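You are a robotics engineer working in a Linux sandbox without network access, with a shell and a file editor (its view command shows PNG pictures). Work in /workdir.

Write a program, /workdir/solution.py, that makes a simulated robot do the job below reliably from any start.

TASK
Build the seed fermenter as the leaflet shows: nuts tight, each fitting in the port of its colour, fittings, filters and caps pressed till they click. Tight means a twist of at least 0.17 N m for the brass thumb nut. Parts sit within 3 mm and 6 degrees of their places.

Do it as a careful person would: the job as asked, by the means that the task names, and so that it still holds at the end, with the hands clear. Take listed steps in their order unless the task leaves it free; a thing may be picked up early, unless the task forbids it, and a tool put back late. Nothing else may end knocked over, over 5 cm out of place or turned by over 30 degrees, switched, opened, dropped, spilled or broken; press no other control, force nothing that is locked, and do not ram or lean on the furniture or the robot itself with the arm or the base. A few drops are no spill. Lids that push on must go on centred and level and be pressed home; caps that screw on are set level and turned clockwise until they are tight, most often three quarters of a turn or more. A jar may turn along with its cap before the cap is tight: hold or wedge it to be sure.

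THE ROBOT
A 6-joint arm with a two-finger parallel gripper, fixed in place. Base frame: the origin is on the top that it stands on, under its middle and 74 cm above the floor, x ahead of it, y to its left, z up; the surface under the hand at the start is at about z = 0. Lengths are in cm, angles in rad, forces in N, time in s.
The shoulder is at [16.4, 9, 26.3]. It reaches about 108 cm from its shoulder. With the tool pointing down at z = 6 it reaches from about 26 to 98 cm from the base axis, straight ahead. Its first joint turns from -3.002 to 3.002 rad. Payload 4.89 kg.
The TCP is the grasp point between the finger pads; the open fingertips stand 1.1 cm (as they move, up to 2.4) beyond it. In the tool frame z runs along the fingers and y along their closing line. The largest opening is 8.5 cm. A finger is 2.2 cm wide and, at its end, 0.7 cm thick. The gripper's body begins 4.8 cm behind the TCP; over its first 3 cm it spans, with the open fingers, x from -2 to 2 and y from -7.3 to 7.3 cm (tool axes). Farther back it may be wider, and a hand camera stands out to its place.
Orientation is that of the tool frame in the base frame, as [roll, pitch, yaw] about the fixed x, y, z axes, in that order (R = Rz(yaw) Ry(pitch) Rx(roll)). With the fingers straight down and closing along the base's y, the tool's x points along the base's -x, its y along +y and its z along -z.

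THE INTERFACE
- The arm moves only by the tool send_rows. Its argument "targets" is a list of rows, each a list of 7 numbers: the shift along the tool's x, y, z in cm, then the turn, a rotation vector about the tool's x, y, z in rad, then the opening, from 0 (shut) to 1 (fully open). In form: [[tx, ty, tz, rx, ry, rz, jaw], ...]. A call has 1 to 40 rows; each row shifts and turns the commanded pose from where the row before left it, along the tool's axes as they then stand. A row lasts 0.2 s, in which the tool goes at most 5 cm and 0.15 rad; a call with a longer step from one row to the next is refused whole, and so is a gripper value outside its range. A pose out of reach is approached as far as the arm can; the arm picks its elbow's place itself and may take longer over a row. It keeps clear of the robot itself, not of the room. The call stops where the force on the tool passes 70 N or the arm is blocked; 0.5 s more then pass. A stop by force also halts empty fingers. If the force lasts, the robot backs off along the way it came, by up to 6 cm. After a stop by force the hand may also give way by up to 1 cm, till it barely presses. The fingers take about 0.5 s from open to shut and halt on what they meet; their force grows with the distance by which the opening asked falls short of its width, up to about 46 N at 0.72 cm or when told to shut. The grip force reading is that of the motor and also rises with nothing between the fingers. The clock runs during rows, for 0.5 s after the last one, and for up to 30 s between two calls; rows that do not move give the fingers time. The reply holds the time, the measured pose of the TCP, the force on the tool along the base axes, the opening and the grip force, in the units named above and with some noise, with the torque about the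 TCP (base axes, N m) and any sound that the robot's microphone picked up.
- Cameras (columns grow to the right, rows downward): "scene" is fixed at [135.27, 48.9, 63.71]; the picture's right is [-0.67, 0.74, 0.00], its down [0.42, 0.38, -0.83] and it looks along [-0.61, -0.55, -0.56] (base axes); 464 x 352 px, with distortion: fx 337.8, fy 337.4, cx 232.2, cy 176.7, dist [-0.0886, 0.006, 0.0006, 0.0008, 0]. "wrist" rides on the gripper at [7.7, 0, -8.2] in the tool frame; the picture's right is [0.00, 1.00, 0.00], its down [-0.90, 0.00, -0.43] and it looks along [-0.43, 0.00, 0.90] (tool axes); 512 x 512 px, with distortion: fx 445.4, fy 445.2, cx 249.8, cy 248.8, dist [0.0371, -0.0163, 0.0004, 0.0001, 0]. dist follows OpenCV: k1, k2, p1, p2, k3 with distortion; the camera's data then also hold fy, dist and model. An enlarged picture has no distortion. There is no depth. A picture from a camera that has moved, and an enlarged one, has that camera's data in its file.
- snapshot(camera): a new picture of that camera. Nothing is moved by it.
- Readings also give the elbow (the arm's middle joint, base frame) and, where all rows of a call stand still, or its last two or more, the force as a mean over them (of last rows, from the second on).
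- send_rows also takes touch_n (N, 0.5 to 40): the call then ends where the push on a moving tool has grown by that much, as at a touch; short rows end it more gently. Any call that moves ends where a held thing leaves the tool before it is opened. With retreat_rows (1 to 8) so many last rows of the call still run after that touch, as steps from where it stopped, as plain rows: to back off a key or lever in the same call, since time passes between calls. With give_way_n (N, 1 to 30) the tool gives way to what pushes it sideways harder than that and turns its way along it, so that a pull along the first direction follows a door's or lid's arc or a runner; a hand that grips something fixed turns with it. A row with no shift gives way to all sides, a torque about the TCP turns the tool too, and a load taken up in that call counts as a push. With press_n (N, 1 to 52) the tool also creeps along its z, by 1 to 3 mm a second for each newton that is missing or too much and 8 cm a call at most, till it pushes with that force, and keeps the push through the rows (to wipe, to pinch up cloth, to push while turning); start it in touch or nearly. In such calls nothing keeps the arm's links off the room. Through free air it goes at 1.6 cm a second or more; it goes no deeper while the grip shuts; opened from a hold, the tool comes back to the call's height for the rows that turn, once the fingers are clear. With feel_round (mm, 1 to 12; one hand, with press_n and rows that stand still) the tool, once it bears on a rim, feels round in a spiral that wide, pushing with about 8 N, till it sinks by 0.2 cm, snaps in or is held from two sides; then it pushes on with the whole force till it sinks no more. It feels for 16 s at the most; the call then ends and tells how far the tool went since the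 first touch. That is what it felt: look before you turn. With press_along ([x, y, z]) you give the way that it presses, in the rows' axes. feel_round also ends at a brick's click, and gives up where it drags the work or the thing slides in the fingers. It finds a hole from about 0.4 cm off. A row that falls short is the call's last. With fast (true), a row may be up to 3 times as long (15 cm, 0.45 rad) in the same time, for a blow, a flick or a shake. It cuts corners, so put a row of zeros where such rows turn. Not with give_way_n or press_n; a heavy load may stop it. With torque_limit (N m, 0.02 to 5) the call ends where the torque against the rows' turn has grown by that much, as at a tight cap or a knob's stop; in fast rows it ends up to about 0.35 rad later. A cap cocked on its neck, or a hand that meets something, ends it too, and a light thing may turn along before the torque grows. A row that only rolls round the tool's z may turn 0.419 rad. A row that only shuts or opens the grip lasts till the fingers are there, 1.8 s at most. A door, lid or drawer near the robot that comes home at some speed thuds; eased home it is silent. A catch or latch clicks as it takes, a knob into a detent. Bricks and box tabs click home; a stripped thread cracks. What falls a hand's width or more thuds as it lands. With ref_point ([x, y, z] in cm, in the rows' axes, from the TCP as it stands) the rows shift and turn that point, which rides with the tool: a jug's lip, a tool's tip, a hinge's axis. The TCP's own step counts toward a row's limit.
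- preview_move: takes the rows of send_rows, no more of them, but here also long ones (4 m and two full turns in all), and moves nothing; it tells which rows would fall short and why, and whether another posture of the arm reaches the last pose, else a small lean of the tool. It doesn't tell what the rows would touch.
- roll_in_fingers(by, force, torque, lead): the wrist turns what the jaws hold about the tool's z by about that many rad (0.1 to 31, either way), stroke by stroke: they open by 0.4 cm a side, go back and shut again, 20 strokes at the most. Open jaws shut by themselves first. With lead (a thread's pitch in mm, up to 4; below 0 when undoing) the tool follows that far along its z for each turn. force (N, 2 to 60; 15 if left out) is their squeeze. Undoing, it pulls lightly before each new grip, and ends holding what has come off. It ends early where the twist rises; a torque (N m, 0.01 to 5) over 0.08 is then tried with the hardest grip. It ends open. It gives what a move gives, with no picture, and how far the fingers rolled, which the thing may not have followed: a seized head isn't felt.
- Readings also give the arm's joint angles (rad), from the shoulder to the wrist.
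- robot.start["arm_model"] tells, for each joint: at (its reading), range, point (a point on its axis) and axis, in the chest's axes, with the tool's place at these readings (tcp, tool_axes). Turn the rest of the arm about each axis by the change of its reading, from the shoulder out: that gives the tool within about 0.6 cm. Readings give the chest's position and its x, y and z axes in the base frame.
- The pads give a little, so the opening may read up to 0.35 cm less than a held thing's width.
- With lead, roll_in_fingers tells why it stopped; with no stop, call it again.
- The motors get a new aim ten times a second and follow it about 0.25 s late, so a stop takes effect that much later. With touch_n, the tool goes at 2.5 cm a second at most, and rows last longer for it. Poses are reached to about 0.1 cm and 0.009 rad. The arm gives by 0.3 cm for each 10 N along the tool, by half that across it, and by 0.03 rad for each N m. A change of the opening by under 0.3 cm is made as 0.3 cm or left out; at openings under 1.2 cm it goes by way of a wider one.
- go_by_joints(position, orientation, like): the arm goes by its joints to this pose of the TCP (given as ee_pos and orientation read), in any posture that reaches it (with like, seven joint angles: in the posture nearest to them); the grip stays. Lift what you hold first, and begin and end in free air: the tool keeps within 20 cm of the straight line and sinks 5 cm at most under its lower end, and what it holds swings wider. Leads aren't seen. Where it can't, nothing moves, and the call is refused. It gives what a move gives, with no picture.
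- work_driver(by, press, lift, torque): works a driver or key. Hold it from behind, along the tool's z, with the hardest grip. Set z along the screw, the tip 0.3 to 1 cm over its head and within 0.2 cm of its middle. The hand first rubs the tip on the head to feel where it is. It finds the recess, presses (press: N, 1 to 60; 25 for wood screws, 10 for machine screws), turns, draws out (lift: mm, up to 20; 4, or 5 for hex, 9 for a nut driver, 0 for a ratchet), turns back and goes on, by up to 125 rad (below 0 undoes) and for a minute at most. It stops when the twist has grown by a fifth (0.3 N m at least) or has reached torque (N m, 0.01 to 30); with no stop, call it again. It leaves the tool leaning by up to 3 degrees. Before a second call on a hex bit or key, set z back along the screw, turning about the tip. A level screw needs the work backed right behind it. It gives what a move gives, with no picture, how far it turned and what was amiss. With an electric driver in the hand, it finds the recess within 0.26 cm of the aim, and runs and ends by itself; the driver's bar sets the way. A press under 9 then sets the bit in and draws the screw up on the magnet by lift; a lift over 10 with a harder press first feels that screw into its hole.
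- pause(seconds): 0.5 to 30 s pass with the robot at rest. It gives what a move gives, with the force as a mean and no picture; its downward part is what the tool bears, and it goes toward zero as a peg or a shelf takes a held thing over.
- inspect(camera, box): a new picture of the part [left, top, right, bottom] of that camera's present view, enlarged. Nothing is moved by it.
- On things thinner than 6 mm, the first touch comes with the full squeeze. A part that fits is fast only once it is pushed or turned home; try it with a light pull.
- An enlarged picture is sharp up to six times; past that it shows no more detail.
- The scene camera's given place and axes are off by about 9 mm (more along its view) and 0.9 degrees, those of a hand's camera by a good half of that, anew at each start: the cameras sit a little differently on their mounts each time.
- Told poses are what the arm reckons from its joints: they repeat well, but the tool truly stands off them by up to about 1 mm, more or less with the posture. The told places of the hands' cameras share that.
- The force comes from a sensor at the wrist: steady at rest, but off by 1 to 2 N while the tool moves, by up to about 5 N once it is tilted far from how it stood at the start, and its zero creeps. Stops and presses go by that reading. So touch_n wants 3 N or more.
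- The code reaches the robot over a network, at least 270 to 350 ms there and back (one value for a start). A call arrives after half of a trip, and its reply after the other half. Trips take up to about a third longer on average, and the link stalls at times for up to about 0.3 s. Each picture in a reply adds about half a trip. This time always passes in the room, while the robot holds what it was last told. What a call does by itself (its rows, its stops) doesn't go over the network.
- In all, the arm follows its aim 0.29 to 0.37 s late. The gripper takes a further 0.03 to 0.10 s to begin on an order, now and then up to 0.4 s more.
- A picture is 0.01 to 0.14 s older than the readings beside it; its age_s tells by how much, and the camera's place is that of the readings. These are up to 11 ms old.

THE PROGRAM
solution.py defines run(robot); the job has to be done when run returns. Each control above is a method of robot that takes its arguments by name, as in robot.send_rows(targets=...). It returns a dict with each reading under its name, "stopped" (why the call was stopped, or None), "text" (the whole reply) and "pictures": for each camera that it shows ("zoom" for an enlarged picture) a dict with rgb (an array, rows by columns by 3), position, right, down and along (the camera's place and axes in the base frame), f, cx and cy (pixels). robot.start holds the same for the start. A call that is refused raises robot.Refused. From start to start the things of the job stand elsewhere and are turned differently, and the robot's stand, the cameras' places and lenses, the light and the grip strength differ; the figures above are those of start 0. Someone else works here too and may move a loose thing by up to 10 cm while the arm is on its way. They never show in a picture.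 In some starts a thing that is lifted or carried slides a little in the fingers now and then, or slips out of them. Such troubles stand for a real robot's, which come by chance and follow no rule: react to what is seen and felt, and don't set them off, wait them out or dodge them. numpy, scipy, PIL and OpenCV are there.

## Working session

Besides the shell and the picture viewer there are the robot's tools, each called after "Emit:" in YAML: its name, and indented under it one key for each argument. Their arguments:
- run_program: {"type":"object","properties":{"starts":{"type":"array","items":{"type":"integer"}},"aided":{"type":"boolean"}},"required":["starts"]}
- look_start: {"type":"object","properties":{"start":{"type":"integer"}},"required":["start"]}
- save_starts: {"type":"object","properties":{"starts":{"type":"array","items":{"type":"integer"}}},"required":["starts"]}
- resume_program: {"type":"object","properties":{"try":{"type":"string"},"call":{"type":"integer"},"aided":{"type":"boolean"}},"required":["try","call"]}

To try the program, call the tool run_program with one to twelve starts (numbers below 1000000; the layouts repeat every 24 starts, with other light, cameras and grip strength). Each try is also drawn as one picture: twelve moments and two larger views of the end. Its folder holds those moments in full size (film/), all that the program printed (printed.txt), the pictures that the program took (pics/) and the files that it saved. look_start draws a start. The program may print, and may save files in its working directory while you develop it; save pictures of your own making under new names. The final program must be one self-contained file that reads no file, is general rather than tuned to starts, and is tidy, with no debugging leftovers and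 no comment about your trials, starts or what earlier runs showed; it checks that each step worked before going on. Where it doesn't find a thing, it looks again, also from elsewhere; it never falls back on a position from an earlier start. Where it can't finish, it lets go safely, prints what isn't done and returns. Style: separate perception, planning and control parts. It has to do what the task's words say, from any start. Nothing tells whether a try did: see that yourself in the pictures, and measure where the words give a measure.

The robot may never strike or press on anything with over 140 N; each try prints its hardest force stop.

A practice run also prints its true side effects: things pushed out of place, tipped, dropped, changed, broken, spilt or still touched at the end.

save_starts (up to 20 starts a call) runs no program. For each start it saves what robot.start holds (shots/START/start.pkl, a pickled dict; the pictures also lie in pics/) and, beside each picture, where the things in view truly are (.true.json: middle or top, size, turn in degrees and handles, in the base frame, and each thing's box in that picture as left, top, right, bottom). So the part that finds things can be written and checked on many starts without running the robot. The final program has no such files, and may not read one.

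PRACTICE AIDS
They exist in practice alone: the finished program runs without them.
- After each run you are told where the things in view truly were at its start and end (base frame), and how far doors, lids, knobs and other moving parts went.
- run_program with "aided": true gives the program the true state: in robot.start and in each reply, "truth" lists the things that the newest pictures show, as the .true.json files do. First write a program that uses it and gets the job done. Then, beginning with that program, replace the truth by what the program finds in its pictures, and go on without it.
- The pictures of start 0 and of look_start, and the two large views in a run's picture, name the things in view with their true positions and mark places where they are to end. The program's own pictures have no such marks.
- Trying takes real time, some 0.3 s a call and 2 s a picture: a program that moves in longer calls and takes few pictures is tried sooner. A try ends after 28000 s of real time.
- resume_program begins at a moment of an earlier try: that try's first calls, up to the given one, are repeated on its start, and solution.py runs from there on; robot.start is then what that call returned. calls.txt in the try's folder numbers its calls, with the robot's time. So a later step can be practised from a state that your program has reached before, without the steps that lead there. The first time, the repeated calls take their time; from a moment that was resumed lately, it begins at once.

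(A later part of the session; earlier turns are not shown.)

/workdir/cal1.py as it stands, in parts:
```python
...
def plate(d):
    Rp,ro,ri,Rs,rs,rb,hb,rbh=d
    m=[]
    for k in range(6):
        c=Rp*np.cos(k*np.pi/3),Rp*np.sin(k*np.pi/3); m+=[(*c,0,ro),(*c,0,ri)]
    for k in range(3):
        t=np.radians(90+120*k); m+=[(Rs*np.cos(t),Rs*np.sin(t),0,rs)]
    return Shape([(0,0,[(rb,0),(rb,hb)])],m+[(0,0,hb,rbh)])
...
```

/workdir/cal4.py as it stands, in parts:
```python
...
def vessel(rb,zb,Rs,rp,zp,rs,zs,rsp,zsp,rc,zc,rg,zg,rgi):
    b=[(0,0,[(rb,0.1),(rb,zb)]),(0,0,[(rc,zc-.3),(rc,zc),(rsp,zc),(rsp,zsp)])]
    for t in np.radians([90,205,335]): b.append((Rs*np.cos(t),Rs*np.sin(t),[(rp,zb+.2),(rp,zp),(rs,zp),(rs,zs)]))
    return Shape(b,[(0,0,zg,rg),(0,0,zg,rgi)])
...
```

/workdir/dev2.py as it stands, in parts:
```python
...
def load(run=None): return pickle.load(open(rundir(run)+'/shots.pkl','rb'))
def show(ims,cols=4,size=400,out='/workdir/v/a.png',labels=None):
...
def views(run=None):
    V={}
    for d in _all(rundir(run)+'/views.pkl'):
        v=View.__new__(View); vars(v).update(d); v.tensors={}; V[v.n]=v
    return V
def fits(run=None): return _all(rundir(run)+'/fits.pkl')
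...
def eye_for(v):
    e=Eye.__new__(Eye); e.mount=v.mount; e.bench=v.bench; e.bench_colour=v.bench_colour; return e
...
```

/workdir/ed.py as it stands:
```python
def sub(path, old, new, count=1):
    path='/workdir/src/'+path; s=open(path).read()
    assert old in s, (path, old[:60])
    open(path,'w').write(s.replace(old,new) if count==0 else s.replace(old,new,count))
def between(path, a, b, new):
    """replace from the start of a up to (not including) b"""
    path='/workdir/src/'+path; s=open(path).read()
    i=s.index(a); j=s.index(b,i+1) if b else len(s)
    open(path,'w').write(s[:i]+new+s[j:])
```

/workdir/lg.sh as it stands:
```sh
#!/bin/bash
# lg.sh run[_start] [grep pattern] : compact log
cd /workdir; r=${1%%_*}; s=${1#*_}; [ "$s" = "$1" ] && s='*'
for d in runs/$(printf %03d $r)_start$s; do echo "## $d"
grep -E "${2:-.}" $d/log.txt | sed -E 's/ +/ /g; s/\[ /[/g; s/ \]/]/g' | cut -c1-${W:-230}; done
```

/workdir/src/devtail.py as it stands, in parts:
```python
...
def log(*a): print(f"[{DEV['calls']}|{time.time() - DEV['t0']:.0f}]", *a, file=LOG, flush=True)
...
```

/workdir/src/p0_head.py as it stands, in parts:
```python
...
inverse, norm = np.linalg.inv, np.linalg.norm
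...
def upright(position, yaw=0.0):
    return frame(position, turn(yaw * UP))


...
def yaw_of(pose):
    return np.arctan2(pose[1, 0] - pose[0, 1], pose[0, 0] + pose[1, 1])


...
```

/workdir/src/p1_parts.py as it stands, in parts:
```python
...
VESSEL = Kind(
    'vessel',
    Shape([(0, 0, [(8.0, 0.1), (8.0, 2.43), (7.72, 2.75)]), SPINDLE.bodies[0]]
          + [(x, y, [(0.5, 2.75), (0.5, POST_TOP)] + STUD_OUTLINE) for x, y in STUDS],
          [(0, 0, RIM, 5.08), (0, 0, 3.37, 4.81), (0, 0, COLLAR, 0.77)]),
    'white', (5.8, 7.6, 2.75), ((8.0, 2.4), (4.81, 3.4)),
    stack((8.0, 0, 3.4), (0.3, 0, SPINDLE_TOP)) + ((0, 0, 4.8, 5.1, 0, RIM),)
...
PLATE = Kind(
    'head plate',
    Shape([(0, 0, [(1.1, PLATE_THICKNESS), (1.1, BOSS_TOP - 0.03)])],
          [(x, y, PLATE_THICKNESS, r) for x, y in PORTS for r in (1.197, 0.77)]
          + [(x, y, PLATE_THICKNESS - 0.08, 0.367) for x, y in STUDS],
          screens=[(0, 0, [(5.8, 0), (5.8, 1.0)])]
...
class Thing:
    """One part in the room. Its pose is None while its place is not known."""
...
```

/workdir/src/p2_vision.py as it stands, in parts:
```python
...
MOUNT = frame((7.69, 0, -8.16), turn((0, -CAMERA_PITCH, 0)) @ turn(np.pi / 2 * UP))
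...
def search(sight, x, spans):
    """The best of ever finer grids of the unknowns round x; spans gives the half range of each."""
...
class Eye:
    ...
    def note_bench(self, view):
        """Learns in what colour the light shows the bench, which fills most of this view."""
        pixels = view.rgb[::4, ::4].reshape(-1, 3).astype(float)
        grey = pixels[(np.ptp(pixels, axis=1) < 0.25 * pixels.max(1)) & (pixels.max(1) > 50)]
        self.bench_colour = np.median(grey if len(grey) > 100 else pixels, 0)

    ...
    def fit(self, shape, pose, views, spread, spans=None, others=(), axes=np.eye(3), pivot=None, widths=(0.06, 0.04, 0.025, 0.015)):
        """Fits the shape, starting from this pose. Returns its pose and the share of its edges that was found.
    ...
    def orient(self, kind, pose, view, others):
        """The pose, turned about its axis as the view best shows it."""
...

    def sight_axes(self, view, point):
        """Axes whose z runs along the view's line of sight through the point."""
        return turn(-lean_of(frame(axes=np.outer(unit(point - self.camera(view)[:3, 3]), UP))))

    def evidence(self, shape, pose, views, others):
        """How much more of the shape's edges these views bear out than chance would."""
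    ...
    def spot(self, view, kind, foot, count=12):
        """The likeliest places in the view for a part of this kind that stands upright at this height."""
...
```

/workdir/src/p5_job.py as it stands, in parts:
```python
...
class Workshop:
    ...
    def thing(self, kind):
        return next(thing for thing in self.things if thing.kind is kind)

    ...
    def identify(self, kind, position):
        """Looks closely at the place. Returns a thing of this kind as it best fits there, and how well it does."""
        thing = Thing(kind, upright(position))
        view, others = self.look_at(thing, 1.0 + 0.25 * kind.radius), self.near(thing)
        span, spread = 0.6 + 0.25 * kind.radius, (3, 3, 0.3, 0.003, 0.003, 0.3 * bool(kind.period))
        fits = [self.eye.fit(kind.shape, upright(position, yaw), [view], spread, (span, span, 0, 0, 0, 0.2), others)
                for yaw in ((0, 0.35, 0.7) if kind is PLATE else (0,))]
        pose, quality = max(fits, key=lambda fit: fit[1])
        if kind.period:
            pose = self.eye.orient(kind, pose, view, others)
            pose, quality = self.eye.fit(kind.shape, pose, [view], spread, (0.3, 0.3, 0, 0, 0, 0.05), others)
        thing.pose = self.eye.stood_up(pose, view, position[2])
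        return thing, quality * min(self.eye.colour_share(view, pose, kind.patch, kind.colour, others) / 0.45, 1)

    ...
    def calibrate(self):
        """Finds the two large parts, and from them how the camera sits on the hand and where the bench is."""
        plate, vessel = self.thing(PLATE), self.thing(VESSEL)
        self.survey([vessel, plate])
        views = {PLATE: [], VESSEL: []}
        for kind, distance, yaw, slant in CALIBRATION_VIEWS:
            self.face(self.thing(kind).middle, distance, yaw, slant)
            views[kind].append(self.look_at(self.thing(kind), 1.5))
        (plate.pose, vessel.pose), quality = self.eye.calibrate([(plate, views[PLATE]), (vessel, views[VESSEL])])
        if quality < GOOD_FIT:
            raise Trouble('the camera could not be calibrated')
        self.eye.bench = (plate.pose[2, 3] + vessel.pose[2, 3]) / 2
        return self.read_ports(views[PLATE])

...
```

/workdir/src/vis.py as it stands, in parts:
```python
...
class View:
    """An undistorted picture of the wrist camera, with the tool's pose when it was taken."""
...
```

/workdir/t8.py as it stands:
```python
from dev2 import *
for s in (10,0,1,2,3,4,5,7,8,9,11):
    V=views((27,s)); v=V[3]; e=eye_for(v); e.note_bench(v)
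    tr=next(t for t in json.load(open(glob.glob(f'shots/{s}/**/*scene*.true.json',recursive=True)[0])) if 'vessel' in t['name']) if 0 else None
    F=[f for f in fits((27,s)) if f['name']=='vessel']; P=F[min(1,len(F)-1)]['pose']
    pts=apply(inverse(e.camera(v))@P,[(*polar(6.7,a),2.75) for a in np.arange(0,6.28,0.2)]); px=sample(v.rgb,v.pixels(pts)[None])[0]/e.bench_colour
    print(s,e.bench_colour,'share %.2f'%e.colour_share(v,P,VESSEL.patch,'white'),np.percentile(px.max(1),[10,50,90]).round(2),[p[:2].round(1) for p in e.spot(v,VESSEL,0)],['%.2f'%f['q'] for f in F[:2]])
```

```bash
cd /workdir; cat cfg.json; for s in 2 3 5; do W=200 ./lg.sh 27_$s 'DROPPED|RECOVERED|FAILED|TROUBLE|EXAMINE|UPTURN|END'; done; ls -la runs/027_*/views.pkl
```

```text
{"2":{"script":"x4.py","seed":12,"drop":["sample cap","inlet filter","air sparger","spindle cap"]},"3":{"script":"x4.py","seed":13,"drop":["spindle cap","temperature sensor","turbine","exhaust filter"]},"5":{"script":"x4.py","seed":15,"drop":["sample cap","impeller","blanking bung","seal ring"]}}
## runs/027_start2
[67|97] DROPPED sample cap [56.605 3.32 17.558]
[68|99] !! TROUBLE the sample cap is not where it was
[78|138] EXAMINE sample cap [55.7 11.1 0.8] lean 0 low 0.03 q 0.77 []
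[78|139] RECOVERED sample cap [55.7 11.1 0.8] lean 0 low 0.03
[88|157] DROPPED inlet filter [35.396 -25.487 17.264]
[89|158] !! TROUBLE the inlet filter is not where it was
[99|174] !! TROUBLE the inlet filter is not where it was
[106|238] EXAMINE inlet filter [38.3 -25.6 10.4] lean 63 low 9.04 q 0.70 [('green inlet filter', [38.4, -25.6, 10.5], 63)]
[106|240] UPTURN inlet filter None
[106|240] !! TROUBLE the inlet filter cannot be reached
[116|297] EXAMINE inlet filter [38.3 -25.6 10.4] lean 64 low 9.06 q 0.71 [('green inlet filter', [38.4, -25.6, 10.5], 63)]
[116|298] UPTURN inlet filter None
[116|298] !! TROUBLE the inlet filter cannot be reached
[126|370] EXAMINE inlet filter [38.3 -25.6 10.4] lean 64 low 9.06 q 0.72 [('green inlet filter', [38.4, -25.6, 10.5], 63)]
[126|371] UPTURN inlet filter None
[126|371] !! TROUBLE the inlet filter cannot be reached
[136|428] EXAMINE inlet filter [38.3 -25.6 10.4] lean 63 low 9.03 q 0.72 [('green inlet filter', [38.4, -25.6, 10.5], 63)]
[136|429] UPTURN inlet filter None
[136|429] !! TROUBLE the inlet filter cannot be reached
[146|482] EXAMINE inlet filter [38.3 -25.6 10.5] lean 64 low 9.10 q 0.72 [('green inlet filter', [38.4, -25.6, 10.5], 63)]
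[146|483] UPTURN inlet filter None
[146|483] !! TROUBLE the inlet filter cannot be reached
[146|483] FAILED inlet filter the inlet filter cannot be reached
[159|510] DROPPED air sparger [57.51 -28.299 31.875]
[160|511] !! TROUBLE the air sparger is not where it was
[170|555] EXAMINE air sparger [64.4 -32.8 0.8] lean 90 low -0.08 q 0.52 [('green air sparger', [60.5, -31.7, 0.9], 90)]
[170|556] UPTURN air sparger (-20, -20, '[44. 0.5 0.9] lean 90 low 0.03')
[195|636] EXAMINE air sparger [44.4 0.5 0.8] lean 89 low -0.09 q 0.69 [('green air sparger', [44.5, -3.8, 0.8], 90)]
[195|636] UPTURN air sparger (55, -34, '[35.2 -25.3 11.7] lean 0 low 0.88')
[211|673] RECOVERED air sparger [35.2 -25.4 11.7] lean 0 low 0.88
[222|692] DROPPED spindle cap [99.039 13.275 18.085]
[223|693] !! TROUBLE the spindle cap is not where it was
[233|714] EXAMINE spindle cap [113.6 3.7 0.8] lean 90 low 0.05 q 0.72 [('purple spindle cap', [113.8, 3.6, 0.7], 90)]
[233|714] UPTURN spindle cap None
[233|714] !! TROUBLE the spindle cap cannot be reached
[243|735] EXAMINE spindle cap [113.7 3.7 0.8] lean 91 low 0.00 q 0.90 [('purple spindle cap', [113.8, 3.6, 0.7], 90)]
[243|736] UPTURN spindle cap None
[243|736] !! TROUBLE the spindle cap cannot be reached
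[253|757] EXAMINE spindle cap [113.6 3.7 0.8] lean 91 low 0.04 q 0.88 [('purple spindle cap', [113.8, 3.6, 0.7], 90)]
[253|758] UPTURN spindle cap None
[253|758] !! TROUBLE the spindle cap cannot be reached
[263|778] EXAMINE spindle cap [113.6 3.7 0.8] lean 91 low 0.01 q 0.89 [('purple spindle cap', [113.8, 3.6, 0.7], 90)]
[263|778] UPTURN spindle cap None
[263|778] !! TROUBLE the spindle cap cannot be reached
[273|802] EXAMINE spindle cap [113.7 3.7 0.7] lean 90 low -0.01 q 0.82 [('purple spindle cap', [113.8, 3.6, 0.7], 90)]
[273|802] UPTURN spindle cap None
[273|802] !! TROUBLE the spindle cap cannot be reached
[273|802] FAILED spindle cap the spindle cap cannot be reached
[276|806] END real 806s
## runs/027_start3
[69|99] DROPPED spindle cap [88.099 1.805 18.86]
[70|100] !! TROUBLE the spindle cap is not where it was
[80|139] EXAMINE spindle cap [96.5 10.9 0.8] lean 179 low 0.07 q 0.80 [('purple spindle cap', [96.5, 11.1, 0.7], 180)]
[80|145] UPTURN spindle cap (45, -36, '[84. 5. 1.2] lean 100 low 0.38')
[105|210] EXAMINE spindle cap [83.9 5.7 0.7] lean 90 low 0.00 q 0.81 [('purple spindle cap', [83.9, 5.9, 0.7], 90)]
[105|211] UPTURN spindle cap (-15, 58, '[84. 5. 1.] lean 17 low 0.12')
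[130|279] EXAMINE spindle cap [83.9 5.2 0.7] lean 0 low 0.01 q 0.99 [('purple spindle cap', [83.9, 5.3, 0.7], 0)]
[130|280] RECOVERED spindle cap [83.9 5.2 0.7] lean 0 low 0.01
[140|307] DROPPED temperature sensor [97.036 -3.176 18.595]
[141|309] !! TROUBLE the temperature sensor is not where it was
[151|325] !! TROUBLE the temperature sensor is not where it was
[159|402] EXAMINE temperature sensor [102.2 7.6 0.9] lean 92 low -0.01 q 0.56 [('yellow temperature sensor', [100.4, 4.2, 1.2], 95)]
[159|403] UPTURN temperature sensor (-25, -25, '[79. 9.5 0.9] lean 92 low 0.01')
[184|488] EXAMINE temperature sensor [79.5 11.2 0.8] lean 90 low -0.03 q 0.51 [('yellow temperature sensor', [79.5, 15.4, 0.8], 90)]
[184|489] UPTURN temperature sensor (0, 0, '[79. 9.5 0.9] lean 90 low 0.01')
[210|567] EXAMINE temperature sensor [79.1 9.7 0.8] lean 90 low -0.06 q 0.54 [('yellow temperature sensor', [79.2, 13.9, 0.8], 90)]
[210|568] UPTURN temperature sensor (0, 0, '[79. 9.5 0.9] lean 90 low 0.01')
[236|645] EXAMINE temperature sensor [79. 9.6 0.8] lean 88 low -0.08 q 0.55 [('yellow temperature sensor', [79.0, 13.8, 0.8], 90)]
[236|646] UPTURN temperature sensor (0, 0, '[79. 9.5 0.9] lean 88 low 0.01')
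[262|721] EXAMINE temperature sensor [79. 9.7 0.8] lean 89 low -0.06 q 0.46 [('yellow temperature sensor', [79.0, 13.9, 0.8], 90)]
[262|721] UPTURN temperature sensor (0, 0, '[79. 9.5 0.9] lean 89 low 0.01')
[287|780] EXAMINE temperature sensor [79.1 9.7 0.8] lean 90 low -0.06 q 0.57 [('yellow temperature sensor', [79.1, 13.9, 0.8], 90)]
[287|780] !! TROUBLE the temperature sensor does not stay upright
[289|785] UPTURN temperature sensor (0, 0, '[79. 9.5 0.9] lean 90 low 0.01')
[314|839] EXAMINE temperature sensor [79.1 9.7 0.8] lean 89 low -0.08 q 0.51 [('yellow temperature sensor', [79.0, 13.9, 0.8], 90)]
[314|839] UPTURN temperature sensor (0, 0, '[79. 9.5 0.9] lean 89 low 0.01')
[340|912] EXAMINE temperature sensor [79.1 9.8 0.8] lean 89 low -0.08 q 0.53 [('yellow temperature sensor', [79.0, 13.9, 0.8], 90)]
[340|912] UPTURN temperature sensor (0, 0, '[79. 9.5 0.9] lean 89 low 0.01')
[365|972] EXAMINE temperature sensor [79. 9.7 0.8] lean 89 low -0.09 q 0.51 [('yellow temperature sensor', [79.0, 13.9, 0.8], 90)]
[365|972] UPTURN temperature sensor (0, 0, '[79. 9.5 0.9] lean 89 low 0.01')
[391|1037] EXAMINE temperature sensor [79. 9.6 0.8] lean 89 low -0.09 q 0.53 [('yellow temperature sensor', [79.0, 13.8, 0.8], 90)]
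[391|1038] UPTURN temperature sensor (0, 0, '[79. 9.5 0.9] lean 89 low 0.01')
[417|1110] EXAMINE temperature sensor [79. 9.7 0.8] lean 89 low -0.10 q 0.58 [('yellow temperature sensor', [79.0, 13.8, 0.8], 90)]
[417|1110] !! TROUBLE the temperature sensor does not stay upright
[419|1116] UPTURN temperature sensor (0, 0, '[79. 9.5 0.9] lean 89 low 0.01')
[445|1188] EXAMINE temperature sensor [78.9 9.7 0.8] lean 89 low -0.09 q 0.49 [('yellow temperature sensor', [79.0, 13.9, 0.8], 90)]
[445|1189] UPTURN temperature sensor (0, 0, '[79. 9.5 0.9] lean 89 low 0.01')
[470|1256] EXAMINE temperature sensor [79.1 9.7 0.8] lean 89 low -0.05 q 0.56 [('yellow temperature sensor', [79.1, 13.8, 0.8], 90)]
[470|1256] UPTURN temperature sensor (0, 0, '[79. 9.5 0.9] lean 89 low 0.01')
[496|1322] EXAMINE temperature sensor [79.1 9.7 0.8] lean 89 low -0.08 q 0.57 [('yellow temperature sensor', [79.2, 13.9, 0.8], 90)]
[496|1322] UPTURN temperature sensor (0, 0, '[79. 9.5 0.9] lean 89 low 0.01')
[522|1385] EXAMINE temperature sensor [79. 9.6 0.8] lean 89 low -0.10 q 0.55 [('yellow temperature sensor', [79.0, 13.8, 0.8], 90)]
[522|1385] UPTURN temperature sensor (0, 0, '[79. 9.5 0.9] lean 89 low 0.01')
[548|1454] EXAMINE temperature sensor [79. 9.7 0.8] lean 89 low -0.05 q 0.56 [('yellow temperature sensor', [79.0, 13.9, 0.9], 90)]
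[548|1454] !! TROUBLE the temperature sensor does not stay upright
[550|1459] UPTURN temperature sensor (0, 0, '[79. 9.5 0.9] lean 89 low 0.01')
[576|1523] EXAMINE temperature sensor [79. 9.7 0.8] lean 89 low -0.05 q 0.50 [('yellow temperature sensor', [79.0, 13.9, 0.9], 90)]
[576|1523] UPTURN temperature sensor (0, 0, '[79. 9.5 0.9] lean 89 low 0.01')
[602|1590] EXAMINE temperature sensor [79. 9.7 0.8] lean 89 low -0.08 q 0.50 [('yellow temperature sensor', [79.0, 13.9, 0.8], 90)]
[602|1590] UPTURN temperature sensor (0, 0, '[79. 9.5 0.9] lean 89 low 0.01')
[628|1658] EXAMINE temperature sensor [79.1 10.3 0.8] lean 90 low -0.02 q 0.55 [('yellow temperature sensor', [79.1, 14.4, 0.9], 90)]
[628|1658] UPTURN temperature sensor (0, 0, '[79. 9.5 0.9] lean 90 low 0.01')
[654|1726] EXAMINE temperature sensor [79.2 9.6 0.8] lean 89 low -0.09 q 0.55 [('yellow temperature sensor', [79.2, 13.9, 0.8], 90)]
[654|1726] UPTURN temperature sensor (0, 0, '[79. 9.5 0.9] lean 89 low 0.01')
[680|1795] EXAMINE temperature sensor [79.1 9.7 0.8] lean 90 low -0.03 q 0.54 [('yellow temperature sensor', [79.1, 13.9, 0.9], 90)]
[680|1795] !! TROUBLE the temperature sensor does not stay upright
[682|1801] UPTURN temperature sensor (0, 0, '[79. 9.5 0.9] lean 90 low 0.01')
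[708|1867] EXAMINE temperature sensor [79. 9.6 0.8] lean 90 low -0.03 q 0.54 [('yellow temperature sensor', [78.9, 13.8, 0.9], 90)]
[708|1868] UPTURN temperature sensor (0, 0, '[79. 9.5 0.9] lean 90 low 0.01')
[733|1932] EXAMINE temperature sensor [78.7 9.6 0.8] lean 89 low -0.03 q 0.53 [('yellow temperature sensor', [78.8, 13.8, 0.9], 90)]
[733|1932] UPTURN temperature sensor (0, 0, '[79. 9.5 0.9] lean 89 low 0.01')
[758|1995] EXAMINE temperature sensor [79.1 10.2 0.8] lean 90 low -0.04 q 0.55 [('yellow temperature sensor', [79.1, 14.4, 0.9], 90)]
[758|1996] UPTURN temperature sensor (0, 0, '[79. 9.5 0.9] lean 90 low 0.01')
[784|2065] EXAMINE temperature sensor [79.4 10.4 0.8] lean 89 low -0.06 q 0.55 [('yellow temperature sensor', [79.4, 14.6, 0.8], 90)]
[784|2065] UPTURN temperature sensor (0, 0, '[79. 9.5 0.9] lean 89 low 0.01')
[810|2132] EXAMINE temperature sensor [78.6 10.4 0.8] lean 90 low -0.06 q 0.52 [('yellow temperature sensor', [78.6, 14.6, 0.8], 90)]
[810|2132] !! TROUBLE the temperature sensor does not stay upright
[810|2132] FAILED temperature sensor the temperature sensor does not stay upright
[823|2150] DROPPED turbine [73.583 10.566 17.572]
[824|2152] !! TROUBLE the turbine is not where it was
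[839|2271] EXAMINE turbine [92.2 16.8 1.2] lean 0 low 0.01 q 0.69 [('steel turbine', [92.1, 16.9, 1.2], 0)]
[839|2272] RECOVERED turbine [92.2 16.8 1.2] lean 0 low 0.01
[849|2292] DROPPED exhaust filter [45.155 9.292 17.678]
[850|2293] !! TROUBLE the exhaust filter is not where it was
[860|2332] EXAMINE exhaust filter [47.4 5.8 1.3] lean 146 low -0.08 q 0.70 []
[860|2333] UPTURN exhaust filter (10, -36, '[64. 5. 1.8] lean 100 low 0.01')
[885|2400] EXAMINE exhaust filter [63.8 7. 1.5] lean 49 low -0.11 q 0.72 []
[885|2400] RECOVERED exhaust filter [63.8 7. 1.5] lean 49 low -0.11
[885|2400] END real 2400s
## runs/027_start5
[59|90] DROPPED sample cap [46.325 -10.321 17.469]
[60|91] !! TROUBLE the sample cap is not where it was
[70|106] !! TROUBLE the sample cap is not where it was
[77|143] EXAMINE sample cap None q 0.34 []
[84|177] EXAMINE sample cap None q 0.25 []
[91|211] EXAMINE sample cap [51.7 -7. 1.5] lean 2 low 0.63 q 0.74 []
[91|226] UPTURN sample cap None
[91|226] !! TROUBLE the sample cap cannot be reached
[101|273] EXAMINE sample cap None q 0.32 []
[108|305] EXAMINE sample cap [51.7 -7. 1.4] lean 2 low 0.62 q 0.77 []
[108|316] UPTURN sample cap None
[108|316] !! TROUBLE the sample cap cannot be reached
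[118|358] EXAMINE sample cap None q 0.33 []
[125|398] EXAMINE sample cap [51.7 -7. 1.5] lean 2 low 0.64 q 0.72 []
[125|421] UPTURN sample cap None
[125|421] !! TROUBLE the sample cap cannot be reached
[135|452] EXAMINE sample cap None q 0.34 []
[142|485] EXAMINE sample cap [51.7 -7. 1.4] lean 2 low 0.61 q 0.76 []
[142|492] UPTURN sample cap None
[142|492] !! TROUBLE the sample cap cannot be reached
[152|525] EXAMINE sample cap None q 0.33 []
[159|554] EXAMINE sample cap [51.7 -7. 1.5] lean 2 low 0.67 q 0.75 []
[159|565] UPTURN sample cap None
[159|565] !! TROUBLE the sample cap cannot be reached
[159|565] FAILED sample cap the sample cap cannot be reached
[172|584] DROPPED impeller [87.63 -0.269 18.66]
[173|586] !! TROUBLE the impeller is not where it was
[183|722] EXAMINE impeller [90.9 2.6 1.3] lean 53 low -0.83 q 0.83 [('teal impeller', [90.8, 2.6, 1.2], 54)]
[183|723] RECOVERED impeller [90.9 2.6 1.3] lean 53 low -0.83
[193|747] DROPPED blanking bung [87.528 -3.305 18.832]
[194|748] !! TROUBLE the blanking bung is not where it was
[204|761] !! TROUBLE the blanking bung is not where it was
[211|793] EXAMINE blanking bung [79.5 -0.8 0.9] lean 88 low -0.02 q 0.75 [('black blanking bung', [79.5, -0.3, 0.9], 90)]
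[211|793] UPTURN blanking bung None
[211|793] !! TROUBLE the blanking bung cannot be reached
[221|829] EXAMINE blanking bung [79.5 -0.8 0.9] lean 88 low -0.03 q 0.73 [('black blanking bung', [79.5, -0.3, 0.9], 90)]
[221|829] UPTURN blanking bung None
[221|829] !! TROUBLE the blanking bung cannot be reached
[231|862] EXAMINE blanking bung [79.5 -0.8 0.9] lean 88 low -0.03 q 0.74 [('black blanking bung', [79.5, -0.3, 0.9], 90)]
[231|862] UPTURN blanking bung None
[231|862] !! TROUBLE the blanking bung cannot be reached
[241|899] EXAMINE blanking bung [79.5 -0.8 0.8] lean 91 low -0.01 q 0.70 [('black blanking bung', [79.5, -0.3, 0.9], 90)]
[241|900] UPTURN blanking bung None
[241|900] !! TROUBLE the blanking bung cannot be reached
[251|933] EXAMINE blanking bung [79.5 -0.8 0.9] lean 87 low -0.03 q 0.73 [('black blanking bung', [79.5, -0.3, 0.9], 90)]
[251|933] UPTURN blanking bung None
[251|933] !! TROUBLE the blanking bung cannot be reached
[251|933] FAILED blanking bung the blanking bung cannot be reached
[264|953] DROPPED seal ring [105.49 -5.344 17.428]
[265|954] !! TROUBLE the seal ring is not where it was
[275|977] EXAMINE seal ring [106.1 -6. 0.6] lean 0 low 0.02 q 0.95 [('red seal ring', [106.2, -6.1, 0.6], 0)]
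[275|979] RECOVERED seal ring [106.1 -6. 0.6] lean 0 low 0.02
[275|979] END real 979s
-rw-r--r-- 1 agent agent 175561004 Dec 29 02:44 runs/027_start0/views.pkl
-rw-r--r-- 1 agent agent 166901089 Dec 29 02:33 runs/027_start1/views.pkl
-rw-r--r-- 1 agent agent  10234237 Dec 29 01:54 runs/027_start10/views.pkl
-rw-r--r-- 1 agent agent  81088558 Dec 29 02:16 runs/027_start11/views.pkl
-rw-r--r-- 1 agent agent  91323076 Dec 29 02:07 runs/027_start2/views.pkl
-rw-r--r-- 1 agent agent 253500902 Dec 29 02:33 runs/027_start3/views.pkl
-rw-r--r-- 1 agent agent  97621244 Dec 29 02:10 runs/027_start4/views.pkl
-rw-r--r-- 1 agent agent  99195775 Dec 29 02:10 runs/027_start5/views.pkl
-rw-r--r-- 1 agent agent 178710149 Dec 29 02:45 runs/027_start7/views.pkl
-rw-r--r-- 1 agent agent 144857493 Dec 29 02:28 runs/027_start8/views.pkl
-rw-r--r-- 1 agent agent 166113820 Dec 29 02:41 runs/027_start9/views.pkl
```

```bash
cd /workdir; python3 t8.py; W=200 ./lg.sh 27_10 | head -40
```

```text
10 [161. 164. 150.] share 0.34 [0.68 0.9  1.43] [] ['0.18', '0.27']
0 [156. 160. 151.] share 0.47 [0.82 1.   1.4 ] [array([72.7, -1.5])] ['0.19', '0.35']
1 [164. 163. 146.] share 0.58 [0.78 1.21 1.34] [array([71.1, -7.4])] ['0.37', '0.63']
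2 [146. 158. 150.] share 0.55 [0.86 1.07 1.51] [array([70.5,  0.2])] ['0.36', '0.53']
3 [188. 184. 167.] share 0.56 [0.85 1.19 1.41] [array([73.1, -3.8])] ['0.31', '0.57']
4 [168. 162. 145.] share 0.61 [0.87 1.27 1.43] [array([71.2, -1.8])] ['0.32', '0.56']
5 [139. 128. 112.] share 0.63 [0.83 1.32 1.45] [array([70.2, -5.2])] ['0.39', '0.47']
7 [172. 172. 155.] share 0.51 [0.87 1.11 1.46] [array([69.1, -0.9])] ['0.27', '0.43']
8 [145. 144. 130.] share 0.52 [0.82 1.11 1.44] [array([71.3,  1.1])] ['0.35', '0.57']
9 [141. 133. 117.] share 0.60 [0.84 1.16 1.47] [array([70.6, -0.4])] ['0.35', '0.61']
11 [159. 157. 138.] share 0.68 [0.87 1.28 1.41] [array([71.9, -3.3])] ['0.38', '0.63']
## runs/027_start10
[4|6] identify head plate [91.566 -11.197] -> [91.487 -8.603] q 0.86 off 1.0
[21|30] identify vessel [71.014 -5.853] -> [71.11 -5.968] q 0.27 off 0.6
[25|40] !! TROUBLE not found: vessel
[28|43] TRUTH [('fermenter vessel', [70.9, -6.5, 7.5]), ('steel turbine', [84.8, 11.8, 1.2]), ('white spacer sleeve', [95.5, 3.3, 1.0]), ('teal impeller', [97.7, 12.7, 1.2]), ('red seal ring', [109.4,
[28|43] END real 43s
```

```bash
cd /workdir; grep -l "left the tool" runs/*/log.txt | while read f; do echo $f; grep -B3 "left the tool" $f | cut -c1-170 | grep -E "left|grasp|CHECK|in hand" | head -4; done; python3 - <<'E'
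from dev2 import *
V=views((27,10)); print(sorted(V))
show([V[n] for n in sorted(V)][:12],4,400,labels=sorted(V)[:12])
E
```

```text
runs/023_start0/log.txt
[549|1416]     send_rows 10 [-15.27  16.24  -6.26] {} -> z 32.34 F [0.7, -0.5, 0.0] T [0.08, 0.11, 0.0] o 0.0 g 33.2 stopped in row 8: the held thing left the tool; the c
runs/023_start2/log.txt
[327|672]     send_rows 16 [0.  0.  0.1] {'torque_limit': 0.08} -> z 16.75 F [6.7, 0.7, -0.9] T [0.07, -0.06, 0.02] o 2.29 g 3.0 stopped in row 12: the held thing left th
runs/023_start4/log.txt
[266|371]     send_rows 11 [ -9.58 -21.49 -15.62] {} -> z 6.49 F [0.3, -0.4, 0.5] T [0.06, 0.06, -0.01] o 0.0 g 48.3 stopped in row 1: the held thing left the tool; the c
runs/024_start1/log.txt
[150|189]     send_rows 40 [ 10.97  -3.61 -19.31] {} -> z 25.52 F [-0.5, -0.1, 0.6] T [0.0, -0.05, 0.0] o 0.0 g 33.6 stopped in row 13: the held thing left the tool; the 
runs/024_start4/log.txt
[172|229]     send_rows 10 [ 19.97   2.63 -15.61] {} -> z 22.60 F [-0.2, -0.8, -0.1] T [0.13, -0.04, -0.01] o 0.0 g 47.9 stopped in row 7: the held thing left the tool; t
runs/026_start3/log.txt
[171|497]     send_rows 3 [-0.62 -0.01 -2.42] {} -> z 5.48 F [0.9, 0.1, 0.1] T [-0.02, 0.14, -0.01] o 0.0 g 39.6 stopped in row 3: the held thing left the tool; the comma
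[207|595]     send_rows 3 [-0.65  0.   -2.41] {} -> z 5.41 F [1.2, 1.2, -0.8] T [-0.15, 0.12, -0.02] o 0.0 g 39.1 stopped in row 3: the held thing left the tool; the comm
runs/026_start5/log.txt
[690|1529]     send_rows 3 [-0.2   0.   -2.49] {} -> z 5.37 F [-1.0, -1.1, 0.7] T [0.15, -0.14, -0.02] o 0.0 g 41.6 stopped in row 3: the held thing left the tool; the co
runs/027_start0/log.txt
[64|91]     send_rows 3 [ 0.01  0.   -2.5 ] {} -> z 6.89 F [0.4, 0.3, -0.1] T [-0.04, 0.07, 0.0] o 0.0 g 33.7 stopped in row 3: the held thing left the tool; the commande
runs/027_start11/log.txt
[60|91]     in hand turbine q 0.65>0.65 d [ 0.01  0.02 -0.02 -0.01  0.22  0.3 ]
[61|95]     send_rows 11 [ -6.29 -21.64 -12.  ] {} -> z 18.73 F [0.8, -0.5, 0.6] T [0.07, 0.11, 0.02] o 0.0 g 44.5 stopped in row 11: the held thing left the tool; the co
runs/027_start4/log.txt
[320|907]     send_rows 16 [ -1.62 -15.56  16.28] {} -> z 5.94 F [0.2, -0.4, 0.3] T [0.06, 0.03, 0.02] o 0.0 g 46.5 stopped in row 16: the held thing left the tool; the c
runs/027_start8/log.txt
[174|308]     send_rows 3 [ 0.    0.02 -2.5 ] {} -> z 6.70 F [-0.3, -0.7, 0.4] T [0.08, -0.02, 0.02] o 0.0 g 30.4 stopped in row 3: the held thing left the tool; the comm
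[448|1857]     in hand thumb nut q 0.16>0.57 d [ -0.45   0.03   0.2   -0.01 -33.92   0.  ]
[451|1877]     send_rows 4 [-0.25  0.02 -2.99] {} -> z 24.16 F [-0.8, -0.3, 1.0] T [0.07, -0.1, 0.01] o 0.0 g 32.9 stopped in row 4: the held thing left the tool; the com
[478|1969]     in hand thumb nut q 0.24>0.35 d [ -0.08   0.01   0.34  -0.   -21.7    0.  ]
[3, 4, 6, 8, 10, 12, 14, 16, 18, 20, 21, 23, 25]
```

View /workdir/v/a.png

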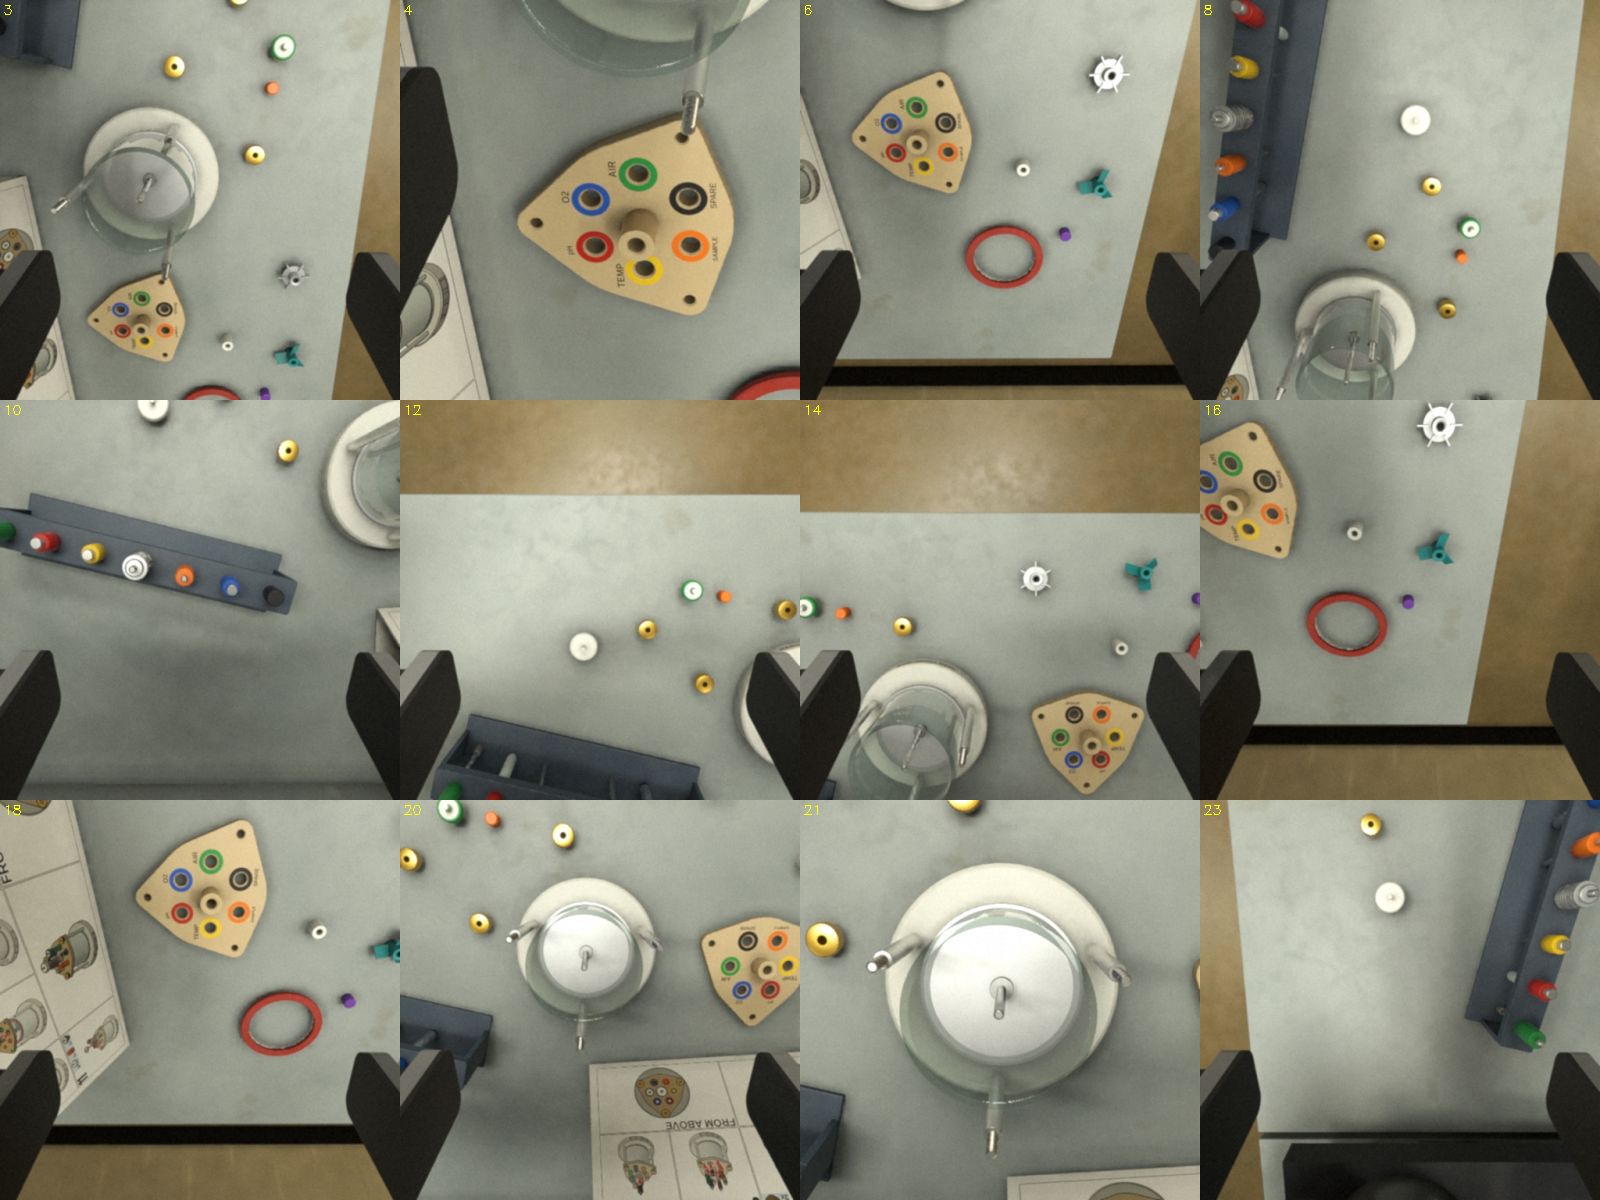

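```bash
cd /workdir; cat > t9.py <<'E'
from dev2 import *
import dataclasses
K=dataclasses.replace(VESSEL,colour='steel')
for s in (10,0,1,2,3,4,5,7,8,9,11):
    path=f'runs/027_start{s}/views.pkl'
    V={}
    with open(path,'rb') as f:
        for _ in range(22):
            try: d=pickle.load(f)
            except EOFError: break
            v=View.__new__(View); vars(v).update(d); v.tensors={}; V[v.n]=v
    v=V[3]; e=eye_for(v); e.note_bench(v)
    F=[f for f in fits((27,s)) if f['name']=='vessel']; f=F[0]; cv=V[f['views'][0]]; pos=f['start'][:3,3]
    out=[]
    for lean in (0.003,0.02):
        spread=(3,3,0.3,lean,lean,0.3); span=2.6
        pose,q=e.fit(K.shape,upright(pos),[cv],spread,(span,span,0,0,0,0.2))
        pose=e.orient(K,pose,cv,())
        pose,q=e.fit(K.shape,pose,[cv],spread,(0.3,0.3,0,0,0,0.05))
        pose2,q2=e.fit(K.shape,pose,[cv],(3,3,1,lean,lean,0.3),(0.3,0.3,1,0,0,0),widths=(0.15,0.1,0.06,0.04))
        out.append('%.2f %.2f yaw %.0f z %.1f'%(q,q2,np.degrees(yaw_of(pose2)),pose2[2,3]))
    print(s,[p[:2].round(1) for p in e.spot(v,K,0)][:4],out,'cal yaw %.0f'%np.degrees(yaw_of(F[-1]['pose'])))
E
python3 t9.py
```

```text
10 [array([70.1, -6.4]), array([71.2, -9.3]), array([71. , -8.1]), array([73.1, -5.9])] ['0.27 0.39 yaw 57 z 1.1', '0.31 0.41 yaw 56 z 1.2'] cal yaw 55
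0 [array([72.7, -1.5]), array([75. , -3.3]), array([75.1,  0.1]), array([74.8, -1.2])] ['0.35 0.30 yaw -62 z -0.8', '0.30 0.36 yaw -62 z -0.2'] cal yaw 172
1 [array([71.1, -7.4]), array([73.9, -7.9]), array([73. , -9.4]), array([72.6, -4.8])] ['0.63 0.63 yaw -176 z 0.2', '0.55 0.55 yaw -176 z 0.2'] cal yaw -177
2 [array([70.5,  0.2]), array([72.9, -1.3]), array([72.7,  1.9]), array([70. ,  3.2])] ['0.53 0.58 yaw 165 z -0.3', '0.66 0.66 yaw 165 z -0.3'] cal yaw 164
3 [array([73.1, -3.8]), array([75.6, -4.9]), array([72. , -0.9]), array([70.7, -5.7])] ['0.57 0.56 yaw 169 z -0.5', '0.56 0.56 yaw 169 z -0.5'] cal yaw 169
4 [array([71.2, -1.8]), array([73.3, -3.8]), array([73.6, -0.3]), array([72.6,  0.8])] ['0.56 0.58 yaw -179 z 0.1', '0.60 0.60 yaw -179 z 0.1'] cal yaw -179
5 [array([70.2, -5.2]), array([71.9, -7.4]), array([73. , -4.5]), array([69.1, -2.4])] ['0.47 0.66 yaw 172 z -0.7', '0.47 0.66 yaw 172 z -0.7'] cal yaw 176
7 [array([69.1, -0.9]), array([71.3, -2.9]), array([71.1,  1.2]), array([71.9, -1.8])] ['0.43 0.62 yaw 175 z 1.0', '0.46 0.67 yaw 175 z 1.0'] cal yaw 176
8 [array([71.4,  1.1]), array([73.9, -0.1]), array([73.2,  3.2]), array([71.1,  4.1])] ['0.57 0.59 yaw -178 z 0.1', '0.47 0.46 yaw -180 z 0.2'] cal yaw -178
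9 [array([70.6, -0.4]), array([73. , -1.9]), array([72.8,  1.5]), array([70.2, -3.3])] ['0.61 0.62 yaw -172 z -0.1', '0.61 0.61 yaw -172 z -0.2'] cal yaw -173
11 [array([71.9, -3.3]), array([73.7, -5.5]), array([74.6, -2.8]), array([72.4, -0.3])] ['0.63 0.63 yaw -160 z 0.4', '0.64 0.64 yaw -160 z 0.4'] cal yaw -159
```

```bash
cd /workdir; cp -r src bak/src_r27; cat > e2.py <<'E'
from ed import *
sub('src/p1_parts.py',"""    'white', (5.8, 7.6, 2.75), ((8.0, 2.4), (4.81, 3.4)),""","""    'steel', (5.8, 7.6, 2.75), ((8.0, 2.4), (4.81, 3.4)),""")
sub('src/p5_job.py',"""        span, spread = 0.6 + 0.25 * kind.radius, (3, 3, 0.3, 0.003, 0.003, 0.3 * bool(kind.period))
""","""        span, slack = 0.6 + 0.25 * kind.radius, max(0.12 * kind.radius, 0.3)
        spread = (3, 3, slack, 0.003, 0.003, 0.3 * bool(kind.period))
""")
sub('src/p5_job.py',"""            pose, quality = self.eye.fit(kind.shape, pose, [view], spread, (0.3, 0.3, 0, 0, 0, 0.05), others)
        thing.pose = self.eye.stood_up""","""            pose, quality = self.eye.fit(kind.shape, pose, [view], spread, (0.3, 0.3, slack, 0, 0, 0.05), others,
                                         widths=slack * np.array([0.2, 0.13, 0.08, 0.05]))
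        thing.pose = self.eye.stood_up""")
sub('src/p5_job.py',"""        (plate.pose, vessel.pose), quality = self.eye.calibrate([(plate, views[PLATE]), (vessel, views[VESSEL])])
""","""        self.eye.calibrate([(plate, views[PLATE])])
        vessel.pose = self.eye.key(VESSEL, vessel.pose, views[VESSEL])
        (plate.pose, vessel.pose), quality = self.eye.calibrate([(plate, views[PLATE]), (vessel, views[VESSEL])])
""")
sub('src/p2_vision.py',"""    def sight_axes(self, view, point):""","""    def key(self, kind, pose, views):
        \"\"\"Of the three turns at which a part with three studs or holes nearly fits, the one that the views bear out.\"\"\"
        poses = [pose @ upright((0, 0, 0), angle) for angle in np.radians([0, 120, 240])]
        for spans in ((1.5, 1.5, 0, 0, 0, 0.2), (0.3, 0.3, 1, 0, 0, 0.05)):
            poses = [self.fit(kind.shape, pose, views, (2, 2, 1, 0.003, 0.003, 0.2), spans,
                              widths=(0.2, 0.1, 0.06, 0.04))[0] for pose in poses]
        return max(poses, key=lambda pose: self.evidence(kind.shape, pose, views, ()))

    def sight_axes(self, view, point):""")
E
python3 e2.py; cat > t9.py <<'E'
from dev2 import *
import re
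def head(path,n):
    V={}
    with open(path,'rb') as f:
        for _ in range(n):
            try: d=pickle.load(f)
            except EOFError: break
            v=View.__new__(View); vars(v).update(d); v.tensors={}; V[v.n]=v
    return V
for s in map(int,sys.argv[1:]):
    V=head(f'runs/027_start{s}/views.pkl',40)
    L=open(f'runs/027_start{s}/log.txt').read()
    n=int(re.search(r'\[(\d+)\|\d+\]   calibrate',L).group(1))
    ns=[k for k in sorted(V) if k<=n][-9:]; vs=[V[k] for k in ns]
    F=[f for f in fits((27,s))]
    pl=next(f for f in F if f['name']=='head plate' and f['views']==[ns[0]])['start']; ve=next(f for f in F if f['name']=='vessel' and f['views']==[ns[6]])['start']
    e=eye_for(vs[0]); t=time.time()
    (p,),q=e.calibrate([(Thing(PLATE,pl),vs[:6])]); m1=inverse(MOUNT)@e.mount
    out=[]
    for a in (0,2.2):
        k=e.key(VESSEL,ve@upright((0.3,0.3,0),a),vs[6:]); out.append('%.0f ev %.0f'%(np.degrees(yaw_of(k)),e.evidence(VESSEL.shape,k,vs[6:],())))
    alt=[e.evidence(VESSEL.shape,e.fit(VESSEL.shape,k@upright((0,0,0),a),vs[6:],(2,2,1,.003,.003,.2),(0,0,0,0,0,0.2))[0],vs[6:],()) for a in (2.09,-2.09)]
    (p,v),q2=e.calibrate([(Thing(PLATE,pl),vs[:6]),(Thing(VESSEL,k),vs[6:])]); m2=inverse(MOUNT)@e.mount
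    print(s,'q %.2f %.2f'%(q,q2),m1[:3,3],m2[:3,3],out,np.round(alt),'z %.2f %.2f'%(p[2,3],v[2,3]),'%.0fs'%(time.time()-t)); print('   ',re.search(r'calibrate.*',L).group(0)[:60],re.search(r'calibrate.*',L).group(0)[-7:])
E
python3 t9.py 0 1 2 3 4 > /tmp/a.txt & python3 t9.py 5 7 8 9 11; wait; cat /tmp/a.txt
```

```text
Traceback (most recent call last):
  File "/workdir/e2.py", line 2, in <module>
    sub('src/p1_parts.py',"""    'white', (5.8, 7.6, 2.75), ((8.0, 2.4), (4.81, 3.4)),""","""    'steel', (5.8, 7.6, 2.75), ((8.0, 2.4), (4.81, 3.4)),""")
    ~~~^^^^^^^^^^^^^^^^^^^^^^^^^^^^^^^^^^^^^^^^^^^^^^^^^^^^^^^^^^^^^^^^^^^^^^^^^^^^^^^^^^^^^^^^^^^^^^^^^^^^^^^^^^^^^^^^^^^^^^^^^^^^^^^^^^^^^^^^^^^^^^^^^^^
  File "/workdir/ed.py", line 2, in sub
    path='/workdir/src/'+path; s=open(path).read()
                                 ~~~~^^^^^^
FileNotFoundError: [Errno 2] No such file or directory: '/workdir/src/src/p1_parts.py'
Traceback (most recent call last):
  File "/workdir/t9.py", line 22, in <module>
    k=e.key(VESSEL,ve@upright((0.3,0.3,0),a),vs[6:]); out.append('%.0f ev %.0f'%(np.degrees(yaw_of(k)),e.evidence(VESSEL.shape,k,vs[6:],())))
      ^^^^^
AttributeError: 'Eye' object has no attribute 'key'
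Traceback (most recent call last):
  File "/workdir/t9.py", line 22, in <module>
    k=e.key(VESSEL,ve@upright((0.3,0.3,0),a),vs[6:]); out.append('%.0f ev %.0f'%(np.degrees(yaw_of(k)),e.evidence(VESSEL.shape,k,vs[6:],())))
      ^^^^^
AttributeError: 'Eye' object has no attribute 'key'
```

```bash
cd /workdir; sed -i "s#sub('src/#sub('#" e2.py; python3 e2.py; python3 t9.py 0 1 2 3 4 > /tmp/a.txt & python3 t9.py 5 7 8 9 11; wait; cat /tmp/a.txt
```

```text
5 q 0.93 0.81 [-0.016 -0.082 -0.811] [-0.027 -0.053 -0.823] ['172 ev 714', '172 ev 714'] [544. 546.] z 0.03 0.03 4s
    calibrate [-0.027 -0.054 -0.819  0.104  0.163  0.282] [array  q 0.81
7 q 0.94 0.82 [ 0.142 -0.112  1.008] [ 0.157 -0.115  1.039] ['176 ev 712', '176 ev 711'] [549. 537.] z 0.01 -0.00 4s
    calibrate [ 0.158 -0.112  1.034 -0.462 -0.136 -0.285] [array  q 0.82
8 q 0.91 0.78 [-0.209  0.08  -0.132] [-0.193  0.072 -0.076] ['-178 ev 620', '-178 ev 624'] [475. 466.] z 0.08 0.07 4s
    calibrate [-0.193  0.074 -0.076  0.398 -0.299  0.04 ] [array  q 0.77
9 q 0.93 0.79 [ 0.018  0.143 -0.134] [ 0.019  0.155 -0.135] ['-173 ev 644', '-173 ev 644'] [489. 478.] z 0.01 0.00 4s
    calibrate [ 0.017  0.154 -0.134  0.137  0.209  0.788] [array  q 0.79
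11 q 0.94 0.81 [-0.077 -0.432  0.353] [-0.089 -0.42   0.338] ['-160 ev 716', '-160 ev 717'] [567. 532.] z -0.02 0.01 4s
    calibrate [-0.09  -0.419  0.334  0.102 -0.399 -0.144] [array  q 0.82
0 q 0.94 0.82 [ 0.202 -0.195  0.291] [ 0.209 -0.168  0.283] ['172 ev 666', '172 ev 667'] [514. 514.] z 0.12 0.13 5s
    calibrate [ 0.208 -0.167  0.281  0.427 -0.353  0.393] [array  q 0.82
1 q 0.93 0.81 [-0.005 -0.178  0.07 ] [-0.014 -0.202  0.132] ['-177 ev 667', '-177 ev 666'] [537. 511.] z 0.06 0.03 4s
    calibrate [-0.014 -0.201  0.133 -0.276 -0.066  0.542] [array  q 0.81
2 q 0.94 0.81 [-0.067  0.246 -0.189] [-0.094  0.26  -0.224] ['165 ev 598', '165 ev 597'] [488. 458.] z 0.01 0.04 4s
    calibrate [-0.095  0.259 -0.222 -0.477 -0.378 -0.539] [array  q 0.80
3 q 0.92 0.77 [ 0.096  0.058 -0.509] [ 0.123  0.07  -0.495] ['169 ev 535', '169 ev 535'] [383. 384.] z 0.00 0.03 4s
    calibrate [ 0.124  0.068 -0.489 -0.077 -0.232 -0.163] [array  q 0.77
4 q 0.92 0.79 [-0.265  0.053 -0.007] [-0.283  0.073 -0.037] ['-179 ev 622', '-179 ev 622'] [481. 469.] z 0.04 0.07 4s
    calibrate [-0.282  0.072 -0.035  0.322 -0.263  0.305] [array  q 0.79
```

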